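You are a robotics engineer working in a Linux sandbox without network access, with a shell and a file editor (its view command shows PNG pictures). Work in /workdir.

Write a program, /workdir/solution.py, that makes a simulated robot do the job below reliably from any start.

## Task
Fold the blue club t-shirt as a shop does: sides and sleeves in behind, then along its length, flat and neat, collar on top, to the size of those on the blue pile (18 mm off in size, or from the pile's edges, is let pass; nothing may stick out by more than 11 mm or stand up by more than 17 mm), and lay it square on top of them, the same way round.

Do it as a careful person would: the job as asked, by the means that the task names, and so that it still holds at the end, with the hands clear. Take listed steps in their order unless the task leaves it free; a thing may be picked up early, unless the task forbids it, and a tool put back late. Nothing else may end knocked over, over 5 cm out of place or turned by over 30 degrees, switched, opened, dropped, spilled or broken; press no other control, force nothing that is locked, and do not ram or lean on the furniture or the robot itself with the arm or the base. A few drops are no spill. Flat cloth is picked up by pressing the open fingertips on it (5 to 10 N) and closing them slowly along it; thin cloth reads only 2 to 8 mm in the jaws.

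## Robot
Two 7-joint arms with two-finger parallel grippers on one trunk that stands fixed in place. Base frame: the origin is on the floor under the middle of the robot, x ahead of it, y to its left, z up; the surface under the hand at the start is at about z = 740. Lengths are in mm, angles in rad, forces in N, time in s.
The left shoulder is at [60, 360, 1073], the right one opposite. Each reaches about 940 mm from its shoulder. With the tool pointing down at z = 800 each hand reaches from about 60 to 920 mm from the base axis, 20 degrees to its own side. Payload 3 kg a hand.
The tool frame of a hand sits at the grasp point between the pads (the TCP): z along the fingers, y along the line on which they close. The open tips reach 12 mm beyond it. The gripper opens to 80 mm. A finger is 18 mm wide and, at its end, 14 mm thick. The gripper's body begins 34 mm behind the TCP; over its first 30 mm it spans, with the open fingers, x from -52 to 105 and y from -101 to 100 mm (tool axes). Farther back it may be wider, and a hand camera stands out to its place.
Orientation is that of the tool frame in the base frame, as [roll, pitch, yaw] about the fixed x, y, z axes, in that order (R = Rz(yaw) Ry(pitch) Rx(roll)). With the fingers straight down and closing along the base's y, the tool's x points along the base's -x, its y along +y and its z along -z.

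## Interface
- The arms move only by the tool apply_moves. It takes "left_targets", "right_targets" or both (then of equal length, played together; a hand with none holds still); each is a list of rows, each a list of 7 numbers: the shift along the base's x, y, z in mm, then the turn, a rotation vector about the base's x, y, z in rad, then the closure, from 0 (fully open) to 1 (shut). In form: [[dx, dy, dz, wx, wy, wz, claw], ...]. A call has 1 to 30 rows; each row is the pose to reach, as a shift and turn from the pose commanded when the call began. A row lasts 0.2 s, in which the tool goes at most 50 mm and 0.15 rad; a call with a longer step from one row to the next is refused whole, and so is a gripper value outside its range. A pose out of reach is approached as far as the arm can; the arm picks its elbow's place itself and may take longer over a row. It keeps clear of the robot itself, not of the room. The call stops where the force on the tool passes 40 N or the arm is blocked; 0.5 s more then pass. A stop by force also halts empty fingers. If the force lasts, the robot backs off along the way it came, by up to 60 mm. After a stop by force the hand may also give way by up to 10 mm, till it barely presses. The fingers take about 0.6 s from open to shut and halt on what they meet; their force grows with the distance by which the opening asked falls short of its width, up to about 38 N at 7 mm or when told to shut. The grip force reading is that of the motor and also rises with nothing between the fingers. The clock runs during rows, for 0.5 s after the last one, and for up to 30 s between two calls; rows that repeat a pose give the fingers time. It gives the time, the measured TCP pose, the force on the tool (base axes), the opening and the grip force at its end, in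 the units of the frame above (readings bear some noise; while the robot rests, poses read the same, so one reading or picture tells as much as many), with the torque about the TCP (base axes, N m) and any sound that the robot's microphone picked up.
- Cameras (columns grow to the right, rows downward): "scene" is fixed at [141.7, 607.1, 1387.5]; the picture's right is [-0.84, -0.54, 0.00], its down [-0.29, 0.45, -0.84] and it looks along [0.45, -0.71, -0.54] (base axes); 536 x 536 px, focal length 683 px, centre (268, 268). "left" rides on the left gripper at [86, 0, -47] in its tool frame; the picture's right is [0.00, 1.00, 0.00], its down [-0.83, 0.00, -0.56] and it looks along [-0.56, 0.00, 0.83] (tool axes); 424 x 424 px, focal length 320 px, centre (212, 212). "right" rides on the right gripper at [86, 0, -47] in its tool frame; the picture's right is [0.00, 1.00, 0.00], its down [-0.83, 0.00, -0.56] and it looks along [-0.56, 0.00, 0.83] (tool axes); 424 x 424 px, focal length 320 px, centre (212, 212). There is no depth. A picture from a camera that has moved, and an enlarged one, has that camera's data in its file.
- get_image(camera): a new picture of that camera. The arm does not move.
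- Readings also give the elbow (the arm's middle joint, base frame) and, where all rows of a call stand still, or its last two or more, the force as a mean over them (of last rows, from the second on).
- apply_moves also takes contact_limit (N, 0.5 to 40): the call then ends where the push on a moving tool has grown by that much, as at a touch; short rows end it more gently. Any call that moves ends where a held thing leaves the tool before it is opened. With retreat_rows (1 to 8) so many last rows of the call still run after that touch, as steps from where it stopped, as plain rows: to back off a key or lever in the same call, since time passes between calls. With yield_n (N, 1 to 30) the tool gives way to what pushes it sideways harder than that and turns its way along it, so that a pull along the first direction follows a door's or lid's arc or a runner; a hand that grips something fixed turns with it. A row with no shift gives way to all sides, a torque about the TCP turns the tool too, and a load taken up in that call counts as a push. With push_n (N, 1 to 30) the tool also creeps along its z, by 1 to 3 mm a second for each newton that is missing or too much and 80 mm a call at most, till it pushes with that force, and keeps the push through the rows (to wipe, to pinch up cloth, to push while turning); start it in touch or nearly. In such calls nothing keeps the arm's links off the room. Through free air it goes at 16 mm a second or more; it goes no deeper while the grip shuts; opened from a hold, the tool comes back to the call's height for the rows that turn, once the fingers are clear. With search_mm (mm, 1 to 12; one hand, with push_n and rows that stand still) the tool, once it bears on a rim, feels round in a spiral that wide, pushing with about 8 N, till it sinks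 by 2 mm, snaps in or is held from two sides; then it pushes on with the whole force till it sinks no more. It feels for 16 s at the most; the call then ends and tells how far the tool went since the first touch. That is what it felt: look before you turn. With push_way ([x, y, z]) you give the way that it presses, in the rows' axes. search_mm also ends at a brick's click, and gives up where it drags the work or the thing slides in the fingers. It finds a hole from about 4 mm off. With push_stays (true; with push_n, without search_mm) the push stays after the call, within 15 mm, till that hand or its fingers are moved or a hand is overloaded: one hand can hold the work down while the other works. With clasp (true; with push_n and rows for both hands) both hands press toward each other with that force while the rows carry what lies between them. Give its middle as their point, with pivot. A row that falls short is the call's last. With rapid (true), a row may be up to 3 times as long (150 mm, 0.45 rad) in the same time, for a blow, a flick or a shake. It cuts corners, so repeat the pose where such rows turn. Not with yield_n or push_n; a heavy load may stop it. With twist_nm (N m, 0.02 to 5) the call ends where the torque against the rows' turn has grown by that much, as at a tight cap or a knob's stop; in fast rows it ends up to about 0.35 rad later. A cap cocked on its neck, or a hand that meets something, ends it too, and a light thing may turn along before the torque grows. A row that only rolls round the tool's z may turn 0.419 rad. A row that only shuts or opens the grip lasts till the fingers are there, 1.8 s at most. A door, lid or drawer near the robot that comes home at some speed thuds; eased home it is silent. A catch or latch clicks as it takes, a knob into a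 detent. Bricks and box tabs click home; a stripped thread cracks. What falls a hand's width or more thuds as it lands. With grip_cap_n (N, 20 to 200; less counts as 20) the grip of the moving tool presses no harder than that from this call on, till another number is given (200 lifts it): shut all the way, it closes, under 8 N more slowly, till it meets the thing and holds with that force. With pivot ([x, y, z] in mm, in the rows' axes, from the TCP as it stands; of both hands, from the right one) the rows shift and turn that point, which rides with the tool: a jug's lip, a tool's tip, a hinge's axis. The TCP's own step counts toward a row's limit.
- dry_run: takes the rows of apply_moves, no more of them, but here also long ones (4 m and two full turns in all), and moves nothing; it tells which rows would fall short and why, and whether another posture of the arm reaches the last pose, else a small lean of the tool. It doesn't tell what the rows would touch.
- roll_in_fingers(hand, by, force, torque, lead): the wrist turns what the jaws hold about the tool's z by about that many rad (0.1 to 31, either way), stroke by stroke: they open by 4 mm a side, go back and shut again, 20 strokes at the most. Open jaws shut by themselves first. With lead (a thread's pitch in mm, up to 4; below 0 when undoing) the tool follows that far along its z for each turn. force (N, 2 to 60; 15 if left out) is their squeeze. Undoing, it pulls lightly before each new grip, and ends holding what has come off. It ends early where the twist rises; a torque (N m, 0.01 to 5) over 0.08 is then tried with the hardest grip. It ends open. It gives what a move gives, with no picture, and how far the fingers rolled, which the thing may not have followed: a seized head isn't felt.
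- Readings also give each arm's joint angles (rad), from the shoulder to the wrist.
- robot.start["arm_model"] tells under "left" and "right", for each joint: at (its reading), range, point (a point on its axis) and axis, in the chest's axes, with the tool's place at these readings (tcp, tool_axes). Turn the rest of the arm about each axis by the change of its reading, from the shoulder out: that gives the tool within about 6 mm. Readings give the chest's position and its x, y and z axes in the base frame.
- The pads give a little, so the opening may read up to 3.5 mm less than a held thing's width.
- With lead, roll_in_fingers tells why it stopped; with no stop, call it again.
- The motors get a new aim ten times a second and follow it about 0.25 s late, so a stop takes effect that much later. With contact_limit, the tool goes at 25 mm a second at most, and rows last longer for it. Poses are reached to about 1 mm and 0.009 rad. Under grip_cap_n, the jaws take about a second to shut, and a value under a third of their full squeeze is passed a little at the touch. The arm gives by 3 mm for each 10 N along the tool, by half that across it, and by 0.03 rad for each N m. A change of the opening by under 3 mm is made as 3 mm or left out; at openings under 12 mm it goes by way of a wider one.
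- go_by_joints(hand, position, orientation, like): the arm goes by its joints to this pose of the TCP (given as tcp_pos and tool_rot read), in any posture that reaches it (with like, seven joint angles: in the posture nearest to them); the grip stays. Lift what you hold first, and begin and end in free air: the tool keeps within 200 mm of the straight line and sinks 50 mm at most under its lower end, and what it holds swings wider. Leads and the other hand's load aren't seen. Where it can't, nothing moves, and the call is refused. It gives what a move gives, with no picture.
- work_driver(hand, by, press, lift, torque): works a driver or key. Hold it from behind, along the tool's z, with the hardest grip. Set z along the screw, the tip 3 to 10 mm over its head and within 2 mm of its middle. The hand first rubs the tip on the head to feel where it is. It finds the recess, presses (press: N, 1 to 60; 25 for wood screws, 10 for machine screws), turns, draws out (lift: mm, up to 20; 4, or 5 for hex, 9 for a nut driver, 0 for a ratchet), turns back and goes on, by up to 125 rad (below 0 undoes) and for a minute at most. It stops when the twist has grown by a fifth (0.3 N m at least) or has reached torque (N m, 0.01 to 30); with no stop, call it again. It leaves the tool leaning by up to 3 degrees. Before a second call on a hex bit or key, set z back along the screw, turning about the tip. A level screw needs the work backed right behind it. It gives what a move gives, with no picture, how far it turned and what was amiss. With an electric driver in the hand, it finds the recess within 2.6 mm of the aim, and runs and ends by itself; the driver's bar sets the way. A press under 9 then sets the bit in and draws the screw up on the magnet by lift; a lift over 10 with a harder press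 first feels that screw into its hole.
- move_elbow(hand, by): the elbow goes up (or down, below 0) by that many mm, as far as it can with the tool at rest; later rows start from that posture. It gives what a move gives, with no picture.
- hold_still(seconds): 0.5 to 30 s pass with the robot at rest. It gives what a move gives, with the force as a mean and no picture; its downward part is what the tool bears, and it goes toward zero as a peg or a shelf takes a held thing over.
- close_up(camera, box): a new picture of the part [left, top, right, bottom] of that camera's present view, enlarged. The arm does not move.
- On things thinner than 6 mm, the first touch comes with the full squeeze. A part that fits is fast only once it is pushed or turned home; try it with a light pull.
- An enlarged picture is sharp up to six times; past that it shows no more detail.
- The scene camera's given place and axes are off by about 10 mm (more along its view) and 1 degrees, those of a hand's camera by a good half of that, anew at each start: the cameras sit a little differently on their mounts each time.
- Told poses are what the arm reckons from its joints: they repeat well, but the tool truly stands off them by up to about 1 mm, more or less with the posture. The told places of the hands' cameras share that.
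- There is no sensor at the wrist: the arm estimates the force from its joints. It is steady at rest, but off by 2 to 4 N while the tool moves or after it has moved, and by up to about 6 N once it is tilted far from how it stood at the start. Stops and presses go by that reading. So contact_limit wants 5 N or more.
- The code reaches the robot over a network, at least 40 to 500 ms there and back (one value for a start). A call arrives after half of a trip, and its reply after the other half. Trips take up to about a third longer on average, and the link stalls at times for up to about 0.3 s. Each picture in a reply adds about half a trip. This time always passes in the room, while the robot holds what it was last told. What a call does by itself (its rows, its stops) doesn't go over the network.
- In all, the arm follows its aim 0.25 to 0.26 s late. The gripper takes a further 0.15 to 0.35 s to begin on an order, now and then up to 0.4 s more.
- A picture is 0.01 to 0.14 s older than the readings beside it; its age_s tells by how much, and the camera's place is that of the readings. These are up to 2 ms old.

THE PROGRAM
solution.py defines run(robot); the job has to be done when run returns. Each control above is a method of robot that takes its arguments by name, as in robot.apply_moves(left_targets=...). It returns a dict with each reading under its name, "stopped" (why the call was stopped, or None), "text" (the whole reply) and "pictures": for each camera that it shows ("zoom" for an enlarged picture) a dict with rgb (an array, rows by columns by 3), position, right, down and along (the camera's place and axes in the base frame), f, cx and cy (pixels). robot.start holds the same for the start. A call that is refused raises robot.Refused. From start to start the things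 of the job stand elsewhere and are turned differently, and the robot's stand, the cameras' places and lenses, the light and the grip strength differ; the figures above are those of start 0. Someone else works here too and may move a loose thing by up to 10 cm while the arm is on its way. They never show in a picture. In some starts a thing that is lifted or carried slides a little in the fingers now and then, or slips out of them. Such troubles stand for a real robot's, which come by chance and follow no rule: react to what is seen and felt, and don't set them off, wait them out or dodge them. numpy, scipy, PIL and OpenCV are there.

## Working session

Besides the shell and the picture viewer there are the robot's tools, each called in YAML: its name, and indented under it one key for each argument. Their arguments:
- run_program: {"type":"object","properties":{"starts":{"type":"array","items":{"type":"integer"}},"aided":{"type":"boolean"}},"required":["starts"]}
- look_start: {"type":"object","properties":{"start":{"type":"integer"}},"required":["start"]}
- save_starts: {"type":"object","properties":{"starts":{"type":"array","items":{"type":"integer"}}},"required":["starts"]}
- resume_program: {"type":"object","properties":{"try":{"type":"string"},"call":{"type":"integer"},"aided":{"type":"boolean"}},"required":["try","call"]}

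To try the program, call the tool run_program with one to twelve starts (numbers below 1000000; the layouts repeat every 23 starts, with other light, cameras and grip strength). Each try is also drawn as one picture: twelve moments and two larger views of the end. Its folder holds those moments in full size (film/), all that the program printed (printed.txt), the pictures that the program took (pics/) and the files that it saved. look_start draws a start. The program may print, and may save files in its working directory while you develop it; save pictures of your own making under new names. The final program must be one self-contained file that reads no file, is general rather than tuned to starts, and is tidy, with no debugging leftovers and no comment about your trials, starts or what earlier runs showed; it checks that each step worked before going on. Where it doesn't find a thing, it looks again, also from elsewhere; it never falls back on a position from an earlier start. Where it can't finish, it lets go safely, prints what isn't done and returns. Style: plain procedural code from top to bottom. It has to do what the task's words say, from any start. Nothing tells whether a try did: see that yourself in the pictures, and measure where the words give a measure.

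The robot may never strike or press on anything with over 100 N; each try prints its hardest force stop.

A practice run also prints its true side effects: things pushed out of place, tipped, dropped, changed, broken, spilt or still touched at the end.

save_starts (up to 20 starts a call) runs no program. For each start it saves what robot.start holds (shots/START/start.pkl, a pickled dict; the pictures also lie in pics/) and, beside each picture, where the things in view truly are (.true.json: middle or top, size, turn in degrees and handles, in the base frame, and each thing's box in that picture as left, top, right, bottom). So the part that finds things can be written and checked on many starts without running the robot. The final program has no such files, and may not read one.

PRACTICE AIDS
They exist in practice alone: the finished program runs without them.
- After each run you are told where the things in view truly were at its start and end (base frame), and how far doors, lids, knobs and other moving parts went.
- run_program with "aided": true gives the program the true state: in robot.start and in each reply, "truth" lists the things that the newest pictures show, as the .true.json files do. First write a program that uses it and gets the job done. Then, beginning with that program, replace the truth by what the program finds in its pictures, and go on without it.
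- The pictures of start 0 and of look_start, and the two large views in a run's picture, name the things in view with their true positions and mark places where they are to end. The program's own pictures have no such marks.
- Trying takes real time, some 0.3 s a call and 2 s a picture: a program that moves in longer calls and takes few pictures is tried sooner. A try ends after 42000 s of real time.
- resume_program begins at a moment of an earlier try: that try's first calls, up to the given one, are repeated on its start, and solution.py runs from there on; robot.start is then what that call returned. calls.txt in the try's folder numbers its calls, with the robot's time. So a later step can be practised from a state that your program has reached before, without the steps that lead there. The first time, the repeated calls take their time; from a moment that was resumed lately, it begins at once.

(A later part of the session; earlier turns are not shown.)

View /tmp/m.png

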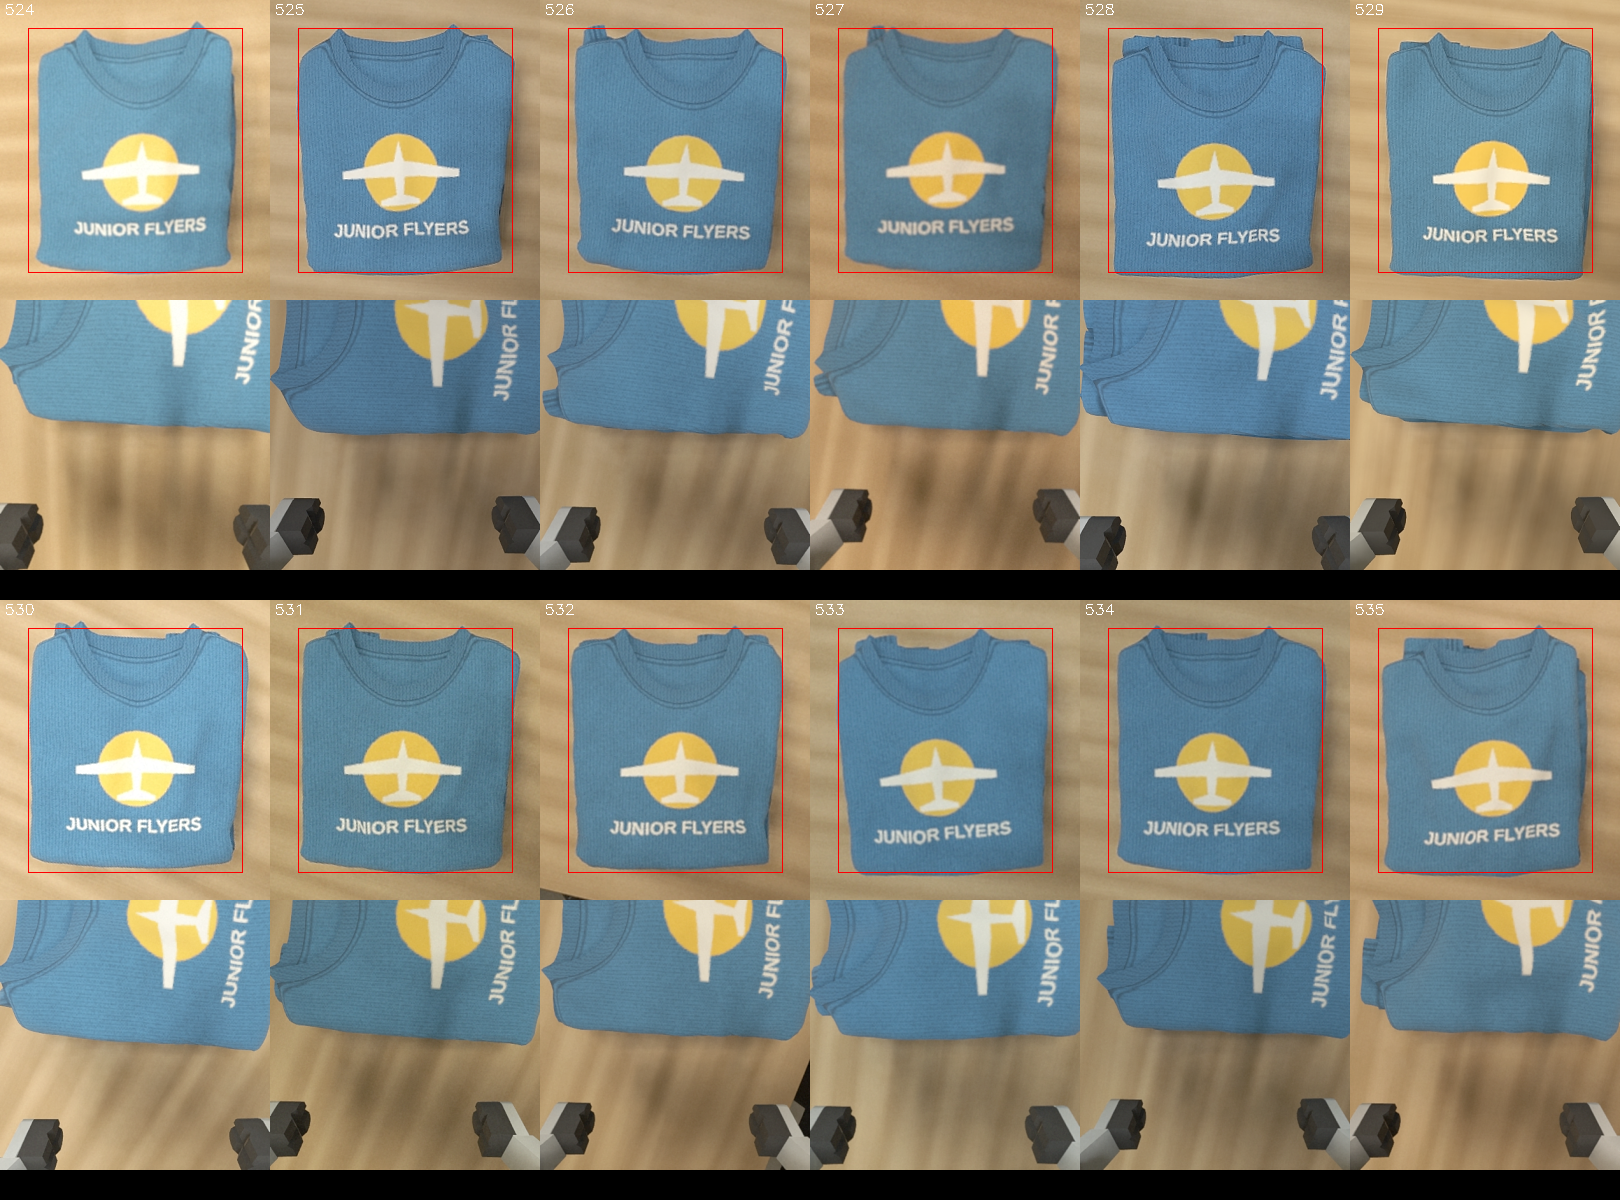

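```bash
cd /workdir && md5sum solution.py && wc -l solution.py && python -c "import ast;ast.parse(open('solution.py').read());print('parses')" && grep -nE "open\(|truth|imwrite|pickle|np\.load|np\.save|\.save\(" solution.py; echo "grep done"; cat solution.py
```

```text
dcda88f31ba994cde00c197af2015480  solution.py
672 solution.py
parses
grep done
"""Fold a spread t-shirt as a shop does and lay it on the pile.

Both hands fold the two sides in behind. The right hand slides the pile to where both hands reach it, they fold
the shirt along its length onto it, and the right hand slides the pile back to its place.

A hand's pose is seven numbers: x, y, z, the yaw of the jaws in degrees, the way the fingers lean
(a level vector, in degrees) and the closure. On a shirt, u runs from the hem to the collar and v to the left of u.
"""
import cv2
import numpy as np
from scipy.interpolate import CubicHermiteSpline
from scipy.optimize import least_squares
from scipy.spatial import cKDTree
from scipy.spatial.transform import Rotation as Rot

# The robot
SIDE = {'left': 1, 'right': -1}
SHOULDER = {'left': np.array([60.0, 360.0]), 'right': np.array([60.0, -360.0])}
SHOULDER_Z = 1073.0
REACH = 825.0                   # level distance from a shoulder up to which a hand holds the shirt up
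DOWN = Rot.from_matrix(np.diag([-1.0, 1.0, -1.0]))
CAMERA_AT = np.array([86.0, 0.0, -47.0])
CAMERA_TILT = 34.0

# The work place
TABLE = 740.0
PILE_TOP = TABLE + 41
TOUCH = TABLE + 15              # height of the TCP when the tips press on one layer of cloth
LOOK_AHEAD = (540.0, 30.0)      # where the search for the shirt begins
LOOK_RIGHT = (620.0, -450.0)    # and that for the pile
STRIP_Y, STRIP_YAW = 140.0, 7.0  # where the shirt is to lie once its sides are in
STATION_Y = -130.0              # where the pile takes the shirt

# The shirts
SHIRT_AREA = (75000, 300000)
FOLDED_AREA = (25000, 90000)
TAPER = 4.5                     # degrees by which a side of a folded shirt flares toward the collar
SPRING = 13.0                   # a fold comes out this much wider than the lines that are pinched
CREASE_AHEAD = 4.5              # the crease lies this far from the middle toward the collar
CREASE_TURN = -0.6              # degrees off square, against the drift of the collar half to the right
SPINE_INSET = 24.0              # the pinched crease is set down this far inside the pile's edge
SPINE_LEFT = 3.0                # and this far to the left of its middle

# Pinching: the opening to begin with, and the least thickness that the jaws must then hold
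SIDE_OPENING, CREASE_OPENING = 38.0, 54.0
ONE_PLY, FRONT_AND_BACK, BODY_AND_SIDE = 2.5, 3.7, 6.0
PAD_GIVE = 0.04                 # mm for each N of grip
ATTEMPTS = 4

POSE = {}
READING = {}
LAST_SURVEY = {}
MOUNT_ERROR = {'left': np.zeros(6), 'right': np.zeros(6)}


class Trouble(Exception):
    """A step did not work and could not be made good."""


# ---------------------------------------------------------------- geometry

def axes(yaw):
    """Unit vectors along a heading (degrees) and to the left of it."""
    a = np.radians(yaw)
    return np.array([np.cos(a), np.sin(a)]), np.array([-np.sin(a), np.cos(a)])


def heading(direction):
    return float(np.degrees(np.arctan2(direction[1], direction[0])))


def spot(origin, yaw, along, across):
    u, v = axes(yaw)
    return origin + along * u + across * v


def leaning(lean):
    return Rot.from_rotvec(np.radians([lean[1], -lean[0], 0.0]))


def rotation(hand_pose):
    return leaning(hand_pose[4:6]) * Rot.from_euler('z', hand_pose[3], degrees=True) * DOWN


# ---------------------------------------------------------------- moving

def take_readings(reply):
    READING.update(reply)
    for hand, side in SIDE.items():
        turn = Rot.from_euler('xyz', reply[hand + '_tool_rot'])
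        fingers = turn.apply([0, 0, 1])
        lean = fingers[:2] * np.degrees(np.arccos(np.clip(-fingers[2], -1, 1))) / max(np.hypot(*fingers[:2]), 1e-9)
        yaw = heading((leaning(lean).inv() * turn).apply([-1, 0, 0]))
        yaw = (yaw + 65 * side + 180) % 360 - 180 - 65 * side
        closure = POSE[hand][6] if hand in POSE else 1 - reply[hand + '_gripper_width'] / 80
        POSE[hand] = np.array([*reply[hand + '_tcp_pos'], yaw, *lean, closure])


def pose(hand, xy=None, z=None, yaw=None, lean=None, opening=None):
    """The hand's present pose with some parts of it changed."""
    new = POSE[hand].copy()
    for part, value in ((slice(0, 2), xy), (2, z), (3, yaw), (slice(4, 6), lean)):
        if value is not None:
            new[part] = value
    if opening is not None:
        new[6] = 1 - opening / 80
    return new


def raised(poses, height):
    return {hand: goal + [0, 0, height, 0, 0, 0, 0] for hand, goal in poses.items()}


def move(robot, ways, step=48.0, **options):
    """Play a list of poses for each hand together; tell whether the last ones were reached."""
    hands = list(ways)
    marks = np.array([[POSE[hand], *ways[hand]] for hand in hands]).swapaxes(0, 1)
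    rows = []
    for a, b in zip(marks, marks[1:]):
        turn = np.abs(b - a)[:, 3] + np.linalg.norm((b - a)[:, 4:6], axis=1)
        count = int(max(np.linalg.norm((b - a)[:, :3], axis=1).max() / step, turn.max() / 8)) + 1
        rows += [a + (b - a) * k / count for k in range(1, count + 1)]
    before = marks[0]
    for first in range(0, len(rows), 30):
        part = rows[first:first + 30]
        targets = {hand + '_targets': [[*(row[i, :3] - before[i, :3]).tolist(),
                                        *(rotation(row[i]) * rotation(before[i]).inv()).as_rotvec().tolist(),
                                        float(np.clip(row[i, 6], 0, 1))] for row in part]
                   for i, hand in enumerate(hands)}
        before = part[-1]
        for i, hand in enumerate(hands):
            POSE[hand][6] = before[i, 6]
        try:
            take_readings(robot.apply_moves(**targets, **options))
        except robot.Refused:
            take_readings(robot.hold_still(seconds=0.5))
            return False
        missed = max(np.linalg.norm(POSE[hand][:3] - before[i, :3]) for i, hand in enumerate(hands))
        if READING['stopped'] or missed > 15:
            return False
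    return True


def move_both(robot, poses, step=48.0, **options):
    return move(robot, {hand: [both[hand] for both in poses] for hand in SIDE}, step, **options)


def upright_joints(hand, goal):
    """Rough joint angles for a pose, with the elbow straight above the line from the shoulder to the wrist."""
    wrist = goal[:3] - 210 * rotation(goal).apply([0, 0, 1])
    out = wrist[:2] - SHOULDER[hand]
    bearing = np.radians(heading(out))
    level, rise = np.linalg.norm(out) - 88, wrist[2] - SHOULDER_Z
    bend = np.arccos(np.clip((level ** 2 + rise ** 2 - 327 ** 2 - 393 ** 2) / (2 * 327 * 393), -1, 1))
    upper = np.arctan2(level, rise) - 0.55 * bend - 0.25
    return [-SIDE[hand] * bearing, upper, 0.0, bend + 0.47, 0.0, 1.2, SIDE[hand] * (np.radians(goal[3]) - bearing)]


def travel(robot, hand, goal):
    """Go through free air to a pose, by the joints if that can be done, so that the arm keeps a good posture."""
    if np.abs(goal - POSE[hand])[:6].max() > 3:
        try:
            take_readings(robot.go_by_joints(hand=hand, position=goal[:3].tolist(), like=upright_joints(hand, goal),
                                             orientation=rotation(goal).as_euler('xyz').tolist()))
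        except robot.Refused:
            move(robot, {hand: [pose(hand, z=max(POSE[hand][2], goal[2]))]})
    return np.abs((goal - POSE[hand]) * [1, 1, 1, 3, 3, 3, 80]).max() < 3 or move(robot, {hand: [goal]})


def meet(robot, goals):
    """Bring both hands to their poses, the last of the way together."""
    apart = goals['left'][:2] - goals['right'][:2]
    apart *= max(0.0, 140 / np.linalg.norm(apart) - 0.5)
    if any(np.linalg.norm(POSE[hand][:3] - goals[hand][:3]) > 120 for hand in SIDE):
        for hand in sorted(SIDE, key=lambda h: SIDE[h] * POSE[h][1]):
            travel(robot, hand, goals[hand] + np.r_[SIDE[hand] * apart, np.zeros(5)])
    return move_both(robot, [goals])


def park(robot, hand):
    """Take a hand out of the way."""
    place = (420, 560 * SIDE[hand])
    if np.linalg.norm(POSE[hand][:2] - place) > 20:
        travel(robot, hand, pose(hand, place, TABLE + 320, np.clip(POSE[hand][3], -90, 90), (0, 0), 80))


# ---------------------------------------------------------------- seeing

def blueness(rgb):
    """About 1 on the blue cloth and 0 on all that is grey, white or warm in colour."""
    rgb = cv2.GaussianBlur(rgb.astype(np.float32), (0, 0), 0.6) + 10
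    tint = np.log(rgb[..., 2] / rgb[..., 0])
    blue = tint[tint > 0.25]
    level = np.median(blue) if blue.size > 500 else 0.55
    return np.clip(1 + (tint - level) / 0.7, 0, 1).astype(np.float32)


def picture(robot, hand):
    pic = dict(robot.get_image(camera=hand)['pictures'][hand], hand=hand)
    pic['blue'] = blueness(pic['rgb'])
    return pic


def look_down(robot, hand, xy, height, yaw, tilt=CAMERA_TILT):
    """Take a picture with a hand's camera at some height over a place, the other hand out of the way."""
    goal = pose(hand, yaw=yaw, lean=-tilt * axes(yaw)[0], opening=80)
    goal[:3] = [*xy, TABLE + height] - rotation(goal).apply(CAMERA_AT)
    park(robot, 'left' if hand == 'right' else 'right')
    travel(robot, hand, goal)
    return picture(robot, hand)


def in_sight(pic, margin):
    """1 where a picture shows the room, 0 near its rim and behind the open fingers."""
    h, w = pic['rgb'].shape[:2]
    seen = np.zeros((h, w), np.float32)
    seen[1:-1, 1:-1] = 1
    seen[int(0.73 * h):, :int(0.24 * w)] = 0
    seen[int(0.73 * h):, int(0.76 * w):] = 0
    return cv2.erode(seen, np.ones((2 * margin + 1,) * 2))


def grid(centre, half, step):
    steps = np.arange(-half, half + step, step)
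    return np.dstack(np.meshgrid(centre[0] + steps, centre[1] + steps, indexing='ij'))


def sample(pic, image, xy, z):
    """The values that an image has at the points xy of the level plane z."""
    error = MOUNT_ERROR[pic['hand']]
    told = np.column_stack([pic['right'], pic['down'], pic['along']])
    place, frame = pic['position'] + told @ error[3:], told @ Rot.from_rotvec(error[:3]).as_matrix()
    p = (np.dstack([xy, np.full(xy.shape[:2], z)]) - place) @ frame
    px = (p[..., :2] / np.maximum(p[..., 2:], 1.0) * pic['f'] + [pic['cx'] - 0.5, pic['cy'] - 0.5]).astype(np.float32)
    return cv2.remap(image, px[..., 0], px[..., 1], cv2.INTER_LINEAR)


def patch(pic, xy, z, near, area):
    """Filled mask, over the points xy, of the blue patch of some size that lies nearest to a place."""
    step = xy[1, 0, 0] - xy[0, 0, 0]
    mask = (sample(pic, pic['blue'], xy, z) > 0.5).astype(np.uint8)
    found = [c for c in cv2.findContours(mask, cv2.RETR_EXTERNAL, cv2.CHAIN_APPROX_NONE)[0]
             if area[0] < cv2.contourArea(c) * step ** 2 < area[1]]
    mask[:] = 0
    if found:
        at = tuple(map(float, (near - xy[0, 0])[::-1] / step))
        cv2.drawContours(mask, [max(found, key=lambda c: cv2.pointPolygonTest(c, at, True))], -1, 1, -1)
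    return mask


def outline(pic, near, z, area):
    """Points round the blue thing nearest to a place (None if there is none), and whether all of it shows."""
    xy = grid(near, 520, 1)
    mask = patch(pic, xy, z, near, area)
    if not mask.any():
        return None, False
    blur = int(round(1.5 * (pic['position'][2] - z) / pic['f']))
    mask = cv2.dilate(mask, cv2.getStructuringElement(cv2.MORPH_ELLIPSE, (2 * blur + 1,) * 2))
    rim = mask > cv2.erode(mask, np.ones((3, 3)))
    return xy[rim], bool(sample(pic, in_sight(pic, 1), xy, z)[rim].min() > 0.5)


def middle_of(points):
    return (points.min(0) + points.max(0)) / 2


def survey(robot, hand, near, z, height, area, what):
    """Outline of a blue thing, seen whole from straight above; looks round about where it isn't found."""
    yaw = -180 if hand == 'left' else -90
    around = [(0, 0), (0, -150), (0, 150), (-120, 0), (120, 0)]
    at = np.array(near, float)
    for _ in range(8):
        pic = look_down(robot, hand, spot(at, yaw, 0.1 * height, 0), height, yaw)
        points, whole = outline(pic, at, z, area)
        if points is None:
            around = around[1:] + around[:1]
            at = np.array(near, float) + around[0]
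        elif whole and np.linalg.norm(middle_of(points) - at) < 0.15 * height:
            LAST_SURVEY.update(points=points, z=z)
            return points
        else:
            height += 0 if whole else 20
            at = middle_of(points)
    raise Trouble(f'the {what} was not found')


def still_there(robot, hand):
    """Whether the thing surveyed last has stayed in its place, by the stretch of its edge that a hand now sees."""
    pic, points, z = picture(robot, hand), LAST_SURVEY['points'], LAST_SURVEY['z']
    sight = in_sight(pic, 8)
    sight[int(0.7 * len(sight)):] = 0
    expected = points[sample(pic, sight, points[None], z)[0] > 0.5]
    if len(expected) < 50:
        return True
    seen = outline(pic, expected.mean(0), z, (2000, np.inf))[0]
    return seen is not None and np.percentile(cKDTree(seen).query(expected)[0], 75) < 30


def calibrate(robot, hand, centre):
    """Find the mounting error of a hand's camera that makes three views of the spread shirt agree."""
    side = SIDE[hand]
    y = side * max(side * centre[1], 30)
    xy = grid(centre, 330, 3)
    scale = np.array([0.01] * 3 + [6.0] * 3)
    trust = np.array([1.5, 1.5, 8.0, 1.5, 1.5, 1.0])

    def misfit(x):
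        MOUNT_ERROR[hand] = x * scale
        views = [sample(p, image, xy, TABLE + 2) for p, image in zip(pics, images)]
        pairs = [(views[i] - views[j])[seen[i] & seen[j]] for i in range(3) for j in range(i)]
        return np.concatenate(pairs + [trust * x])

    def slopes(x):
        return np.column_stack([(misfit(x + d) - misfit(x - d)) / 0.2 for d in 0.1 * np.eye(6)])

    for _ in range(2):
        pics = [look_down(robot, hand, (430, y + 60 * side), 520, 0, 28),
                look_down(robot, hand, (centre[0], y + 120 * side), 390, -90 * side, 25),
                look_down(robot, hand, (centre[0] - 60, y), 580, -180 * side)]
        images = [cv2.GaussianBlur(p['blue'], (0, 0), 2.8 * p['f'] / (p['position'][2] - TABLE)) for p in pics]
        shirt = cv2.dilate(patch(pics[-1], xy, TABLE, centre, (15000, np.inf)), np.ones((13, 13))) > 0
        seen = [shirt & (sample(p, in_sight(p, 10), xy, TABLE) > 0.99) for p in pics]
        fit = least_squares(misfit, np.zeros(6), slopes, max_nfev=15).x
        plausible = np.abs(fit).max() < 5.5
        MOUNT_ERROR[hand] = fit * scale * plausible
        if plausible:
            return


def profile(points, origin, yaw, stations):
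    """How far an outline reaches along a heading at each of some offsets to the left of the origin."""
    u, v = axes(yaw)
    along, across = (points - origin) @ u, (points - origin) @ v
    return np.array([along[np.abs(across - s) < 1.5].max(initial=-1e3) for s in stations])


def edge(points, origin, yaw, start, end):
    """Distance from the origin and outward heading of the straight edge that lies toward a heading."""
    stations = np.arange(start, end, 4.0)
< truncated lines 345-361 >
...) / 2)
        yaw = (left_yaw + right_yaw) / 2
    return hem, yaw, ((points - hem) @ axes(yaw)[0]).max()


def box_pose(points, yaw):
    """Middle, heading, width and length of a folded piece whose heading is roughly known."""
    middle = middle_of(points)
    for _ in range(3):
        along = (points - middle) @ axes(yaw)[0]
        middle = spot(middle, yaw, (along.max() + along.min()) / 2, 0)
        span = 0.35 * np.ptp(along)
        left, left_yaw = edge(points, middle, yaw + 90, -span, span)
        right, right_yaw = edge(points, middle, yaw - 90, -span, span)
        middle = spot(middle, yaw, 0, (left - right) / 2)
        yaw = (left_yaw + right_yaw) / 2
    return middle, yaw, left + right, np.ptp(along)


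# ---------------------------------------------------------------- holding cloth

def thinnest_grip():
    return min(READING[hand + '_gripper_width'] + PAD_GIVE * READING[hand + '_gripper_force'] for hand in SIDE)


def release(robot, opening):
    """Open both hands where they are and lift them off the cloth."""
    move(robot, {hand: [pose(hand, opening=opening), pose(hand, z=POSE[hand][2] + 3, opening=opening)]
                 for hand in SIDE})
    move_both(robot, [raised(POSE, 40), raised(POSE, 110)], 36)


def pick_up(robot, poses, force, least, attempt):
    """Pinch the cloth with both hands and lift it a little; tell whether both hold at least so much of it.

    The last attempt makes do with any hold.
    """
    least = least if attempt + 1 < ATTEMPTS else ONE_PLY
    if not meet(robot, raised(poses, 110)):
        raise Trouble('the hands could not reach the shirt')
    if not (all(still_there(robot, hand) for hand in SIDE) and move_both(robot, [raised(poses, 20)])):
        move_both(robot, [raised(poses, 110)])
        return False
    move_both(robot, [raised(poses, 2)], 10, contact_limit=6)
    pinch = {hand: [pose(hand)] * 3 + [pose(hand, opening=0)] for hand in SIDE}
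    shut = move(robot, pinch, push_n=force, push_way=[0, 0, -1])
    if shut and thinnest_grip() > least:
        if move_both(robot, [{hand: pose(hand, z=TOUCH + 24) for hand in SIDE}], 30) and thinnest_grip() > 0.85 * least:
            return True
        move_both(robot, [{hand: pose(hand, z=TOUCH + 6) for hand in SIDE}], 20)
    release(robot, 80 * (1 - poses['left'][6]))
    return False


# ---------------------------------------------------------------- folding the sides

def lean_for(hand, xy, yaw):
    """A lean along the fingers' width that brings a far place within reach."""
    out = xy - SHOULDER[hand]
    way = axes(yaw)[0]
    return way * np.sign(way @ out) * np.clip(0.35 * (np.linalg.norm(out) - 775), 0, 18)


def fold_side(robot, line, goal, side, attempt):
    """Lift the shirt by a fold line, let the side hang, and lay the line down at the goal with the side behind.

    Tells whether the cloth could be picked up.
    """
    yaw = heading(line['left'] - line['right'])
    u, v = axes(yaw)
    out = side * v
    inward = np.clip(215 - min((goal[hand] - line[hand]) @ out for hand in SIDE), 20, 175)
    turn = heading(goal['left'] - goal['right']) - yaw
    yaws = {'left': yaw - 180, 'right': yaw}
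    grips = {hand: pose(hand, xy, TOUCH, yaws[hand], lean_for(hand, xy, yaws[hand]), SIDE_OPENING + 6 * attempt)
             for hand, xy in line.items()}
    if not pick_up(robot, grips, 7, FRONT_AND_BACK, attempt):
        return False
    up, down = {}, {}
    for hand, xy in line.items():
        taut = 2 * SIDE[hand] * u
        top, end, end_yaw = xy + taut - inward * out, goal[hand] + taut, yaws[hand] + turn
        up[hand] = [pose(hand, xy + taut - 0.1 * inward * out, TOUCH + 32), pose(hand, top, TOUCH + 190)]
        down[hand] = [pose(hand, top + 165 * out, TOUCH + 14),
                      pose(hand, end, TOUCH + 6, end_yaw, lean_for(hand, end, end_yaw))]
    move(robot, up, 30)
    move(robot, down, 25)
    release(robot, 22)
    return True


def fold_left(robot, near, width):
    """Fold the left side behind, drawing the shirt to where it leaves room for the pile; tell hem, heading, length."""
    for attempt in range(ATTEMPTS):
        hem, yaw, length = spread_pose(survey(robot, 'left', near, TABLE + 2, 600, SHIRT_AREA, 'shirt'))
        marks = {'left': (length - 47, width / 2 - 2), 'right': (14, width / 2)}
        line = {hand: spot(hem, yaw, *mark) for hand, mark in marks.items()}
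        for y in np.arange(STRIP_Y, STRIP_Y + 400, 5):
            goal_hem = np.array([np.clip(hem[0], 280, 310), y])
            goal = {hand: spot(goal_hem, STRIP_YAW, *mark) for hand, mark in marks.items()}
            if all(d[1] > max(40, 1.2 * abs(d[0])) for d in (goal[hand] - line[hand] for hand in SIDE)):
                break
        if fold_side(robot, line, goal, 1, attempt):
            return goal_hem, STRIP_YAW, length
    raise Trouble('the left side could not be picked up')


def fold_right(robot, hem, yaw, length, width):
    """Fold the right side behind, at the given width from the left edge; tell middle and heading."""
    for attempt in range(ATTEMPTS):
        points = survey(robot, 'left', spot(hem, yaw, length / 2, -80), TABLE + 6, 560, SHIRT_AREA, 'shirt')
        yaw = edge(points, hem, yaw + 90, -length + 60, -10)[1] - 90
        hem = spot(hem, yaw, -edge(points, hem, yaw + 180, -90, 90)[0], 0)
        hem = spot(hem, yaw, 0, edge(points, hem, yaw + 90, -length + 60, -10)[0] - width / 2)
        if ((points - hem) @ axes(yaw)[1]).max() > width / 2 + 30:
            raise Trouble('the left side did not go in behind')
        line = {'left': spot(hem, yaw, length - 47, 2 - width / 2), 'right': spot(hem, yaw, 14, 2 - width / 2)}
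        if fold_side(robot, line, {hand: spot(xy, yaw, 0, -3) for hand, xy in line.items()}, -1, attempt):
            return spot(hem, yaw, length / 2, 0), yaw
    raise Trouble('the right side could not be picked up')


def find_strip(robot, near, yaw, width):
    """Middle, heading, width and length of the shirt with both its sides folded in."""
    points = survey(robot, 'left', near, TABLE + 8, 540, SHIRT_AREA, 'shirt')
    strip = box_pose(points, yaw)
    if np.ptp(points @ axes(strip[1])[1]) > width + 45:
        raise Trouble('the right side did not go in behind')
    return strip


# ---------------------------------------------------------------- moving the pile

def find_pile(robot, near, yaw, top=PILE_TOP - 9):
    """Middle, heading, width and length of the pile."""
    return box_pose(survey(robot, 'right', near, top, 450, FOLDED_AREA, 'pile'), yaw)


def runway(yaw):
    """The direction in which the pile slides to the left: square to its left side, by which it is pushed back."""
    return axes(yaw + TAPER)[1]


def shove(robot, pile, goal, goal_yaw):
    """Steer the pile sideways along a smooth curve, the open fingers of the right hand low against a side of it.

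    From the left the hand leans back, to keep clear of a shirt on top. From the right it leans a little forward and
    pushes the first bit higher up, to keep clear of what stands beside the pile. Tells roughly where the pile got to.
    """
    middle, yaw, wide, _ = pile
    span = np.linalg.norm(goal - middle)
    side = -np.sign((goal - middle) @ runway(yaw))
    lean, tips, clear, first, low = (28, 7, 30, 16, 16) if side > 0 else (-7, 14, 11, 26, 17)
    curve = CubicHermiteSpline([0, span], [middle, goal], [-side * runway(a) for a in (yaw, goal_yaw)])
    off_middle = -side * np.clip(210 * (goal_yaw - yaw) / span, -25, 25)

    def at(gone, gap, height):
        facing = heading(-side * curve(gone, 1)) - 90 - TAPER
        jaws = facing + side * (90 + TAPER)
        xy = spot(curve(gone), facing, off_middle, side * (wide / 2 + tips + gap))
        return pose('right', xy, TABLE + height, jaws, -lean * axes(jaws)[0], 80)

    park(robot, 'left')
    if not (travel(robot, 'right', at(0, clear, 160)) and still_there(robot, 'right')):
        return middle, yaw
    if move(robot, {'right': [at(0, clear, 70)]}):
        move(robot, {'right': [at(0, clear, first + 10)]}, 10, contact_limit=10)
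        if POSE['right'][2] < TABLE + first + 13:
            move(robot, {'right': [at(0, clear, first)]}, 2.6, contact_limit=10)
    if POSE['right'][2] < TABLE + first + 3:
        nudge = min(26, span)
        way = [at(0, 0, first), at(nudge, 0, first)]
        if first > low:
            way += [at(nudge, 5, first), at(nudge, 5, low)]
        way += [at(gone, 0, low) for gone in np.linspace(nudge, span, int(span / 20) + 2)]
        while way and move(robot, {'right': way[:4]}, 30, contact_limit=25):
            way = way[4:]
        move(robot, {'right': [pose('right', spot(POSE['right'][:2], POSE['right'][3], clear - 4, 0))]}, 30)
    move(robot, {'right': [pose('right', z=TABLE + 160)]}, 36)
    jaws = POSE['right'][3]
    return spot(POSE['right'][:2], jaws, -wide / 2 - tips - clear, 0), jaws - side * (90 + TAPER)


def slide_pile(robot, pile, goal, goal_yaw, top):
    """Bring the pile, whose outline is at the height top, to a goal and tell where it then lies."""
    for _ in range(5):
        short = (goal - pile[0]) @ runway(pile[1])
        if abs(short) < 12:
            break
        aim = (goal, goal_yaw) if abs(short) > 120 else (pile[0] + short * runway(pile[1]), pile[1])
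        pile = (*find_pile(robot, *shove(robot, pile, *aim), top)[:2], *pile[2:])
    return pile


def left_reach(middle, yaw):
    """How far the left hand has to reach out to hang the shirt over the far edge of a pile."""
    return np.linalg.norm(spot(middle, yaw, 150, 43) - SHOULDER['left'])


def station_for(pile):
    """A place and heading within reach of both hands to which an even curve brings the pile."""
    middle, yaw = pile[:2]
    for turn in range(0, 40, 2):
        way = runway(yaw + turn / 2)
        station = middle + way * (STATION_Y - middle[1]) / way[1]
        if left_reach(station, yaw + turn) < REACH:
            break
    return station, yaw + turn


# ---------------------------------------------------------------- folding onto the pile

def back_to_back(xy, z, yaw, tilt=0.0, opening=0, apart=86):
    """Poses of both hands on a line across the shirt, leaning apart so that the grippers clear each other."""
    u, v = axes(yaw)
    return {hand: pose(hand, xy + side * apart / 2 * v, z, yaw - 90 * side, tilt * u - side * 17 * v, opening)
            for hand, side in SIDE.items()}


def part_hands(robot, yaw):
    move_both(robot, [{hand: pose(hand, spot(POSE[hand][:2], yaw, 0, side * 60)) for hand, side in SIDE.items()}])


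def lay_on_pile(robot, crease, crease_yaw, length, pile):
    """Lift the strip by its crease till both halves hang, and lay them on the pile from its far edge on."""
    middle, yaw, _, long = pile
    top, drop, slide, tilt = PILE_TOP + TOUCH - TABLE, length / 2 - 18, 20, 20
    spine = spot(middle, yaw, SPINE_INSET - long / 2, SPINE_LEFT)
    touch = spot(spine, yaw, drop + slide + 10, 0)
    move_both(robot, [back_to_back(crease, TOUCH + 35, crease_yaw),
                      back_to_back(crease, TOUCH + 0.75 * drop, crease_yaw),
                      back_to_back(crease, top + drop + 35, crease_yaw, tilt / 2)], 30)
    move_both(robot, [back_to_back(touch, top + drop + 35, yaw, tilt)], 30)
    take_readings(robot.hold_still(seconds=1.0))
    way = [back_to_back(touch, top + drop + 15, yaw, tilt)]
    for angle in (10, 30, 50, 70):
        xy = spot(touch, yaw, -drop * np.sin(np.radians(angle)) - slide * angle / 90, 0)
        way.append(back_to_back(xy, top + 0.95 * drop * np.cos(np.radians(angle)) + 8, yaw, tilt * (1 - angle / 70)))
    end = back_to_back(spine, top + 16, yaw)
    if not move_both(robot, way + [end], 25):
        move_both(robot, [end], 25)
    release(robot, 30)
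    part_hands(robot, yaw)


def fold_onto_pile(robot, strip, pile):
    """Pinch the body and both folded-in sides half way along the strip, and fold it there onto the pile."""
    for attempt in range(ATTEMPTS):
        middle, yaw, _, length = strip = find_strip(robot, *strip[:3])
        crease, yaw = spot(middle, yaw, CREASE_AHEAD, 0), yaw + CREASE_TURN
        grips = back_to_back(crease, TOUCH, yaw, opening=CREASE_OPENING + 3 * attempt, apart=84)
        if pick_up(robot, grips, 9, BODY_AND_SIDE, attempt):
            lay_on_pile(robot, crease, yaw, length, pile)
            return
        part_hands(robot, yaw)
    raise Trouble('the shirt could not be picked up by its middle')


def press_edges(robot, pile):
    """Press both side edges flat near the crease, where they spring up."""
    middle, yaw, wide, long = pile
    middle = spot(middle, yaw, 0, SPINE_LEFT)
    presses = [{hand: pose(hand, spot(middle, yaw, inset - long / 2, side * (wide / 2 - 21)), PILE_TOP + 24,
                           yaw - 90 * side, -side * 8 * axes(yaw)[1], 20) for hand, side in SIDE.items()}
               for inset in (16, 56, 96)]
    if meet(robot, raised(presses[0], 115)):
        move_both(robot, [raised(press, height) for press in presses for height in (45, 12, 0, 0, 45)], 30)
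    move_both(robot, [raised(POSE, 70)])


def overhang(robot, pile):
    """How far the shirt on top reaches beyond the edges that the bare pile had."""
    middle, yaw, wide, long = pile
    points = survey(robot, 'right', middle, PILE_TOP + 12, 400, FOLDED_AREA, 'pile')
    along, across = ((points - middle) @ np.column_stack(axes(yaw))).T
    return max(np.abs(along).max() - long / 2, (np.abs(across) - np.tan(np.radians(TAPER)) * along).max() - wide / 2)


# ---------------------------------------------------------------- the job

def do_job(robot):
    shirt = middle_of(survey(robot, 'left', LOOK_AHEAD, TABLE + 2, 600, SHIRT_AREA, 'shirt'))
    calibrate(robot, 'right', shirt)
    home = find_pile(robot, LOOK_RIGHT, 0)
    calibrate(robot, 'left', shirt)
    width = home[2] - SPRING

    hem, yaw, length = fold_left(robot, shirt, width)
    middle, yaw = fold_right(robot, hem, yaw, length, width)
    strip = find_strip(robot, middle, yaw, width)

    home = find_pile(robot, *home[:2])
    pile = slide_pile(robot, home, *station_for(home), PILE_TOP - 9)
    try:
        if left_reach(*pile[:2]) > REACH + 25:
            raise Trouble('the pile could not be brought within reach of both hands')
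        fold_onto_pile(robot, strip, pile)
        press_edges(robot, pile)
        beyond = overhang(robot, pile)
        if beyond > 25:
            print(f'Not done: the shirt lies about {beyond:.0f} mm beyond an edge of the pile.')
    except Trouble as why:
        print(f'Not done: {why}.')
        pile = find_pile(robot, *pile[:2])
    pile = slide_pile(robot, pile, *home[:2], PILE_TOP + 12)
    if np.linalg.norm(pile[0] - home[0]) > 30:
        raise Trouble('the pile is not back in its place')


def run(robot):
    take_readings(robot.start)
    try:
        do_job(robot)
    except Trouble as why:
        print(f'Not done: {why}.')
        for hand in SIDE:
            park(robot, hand)
```

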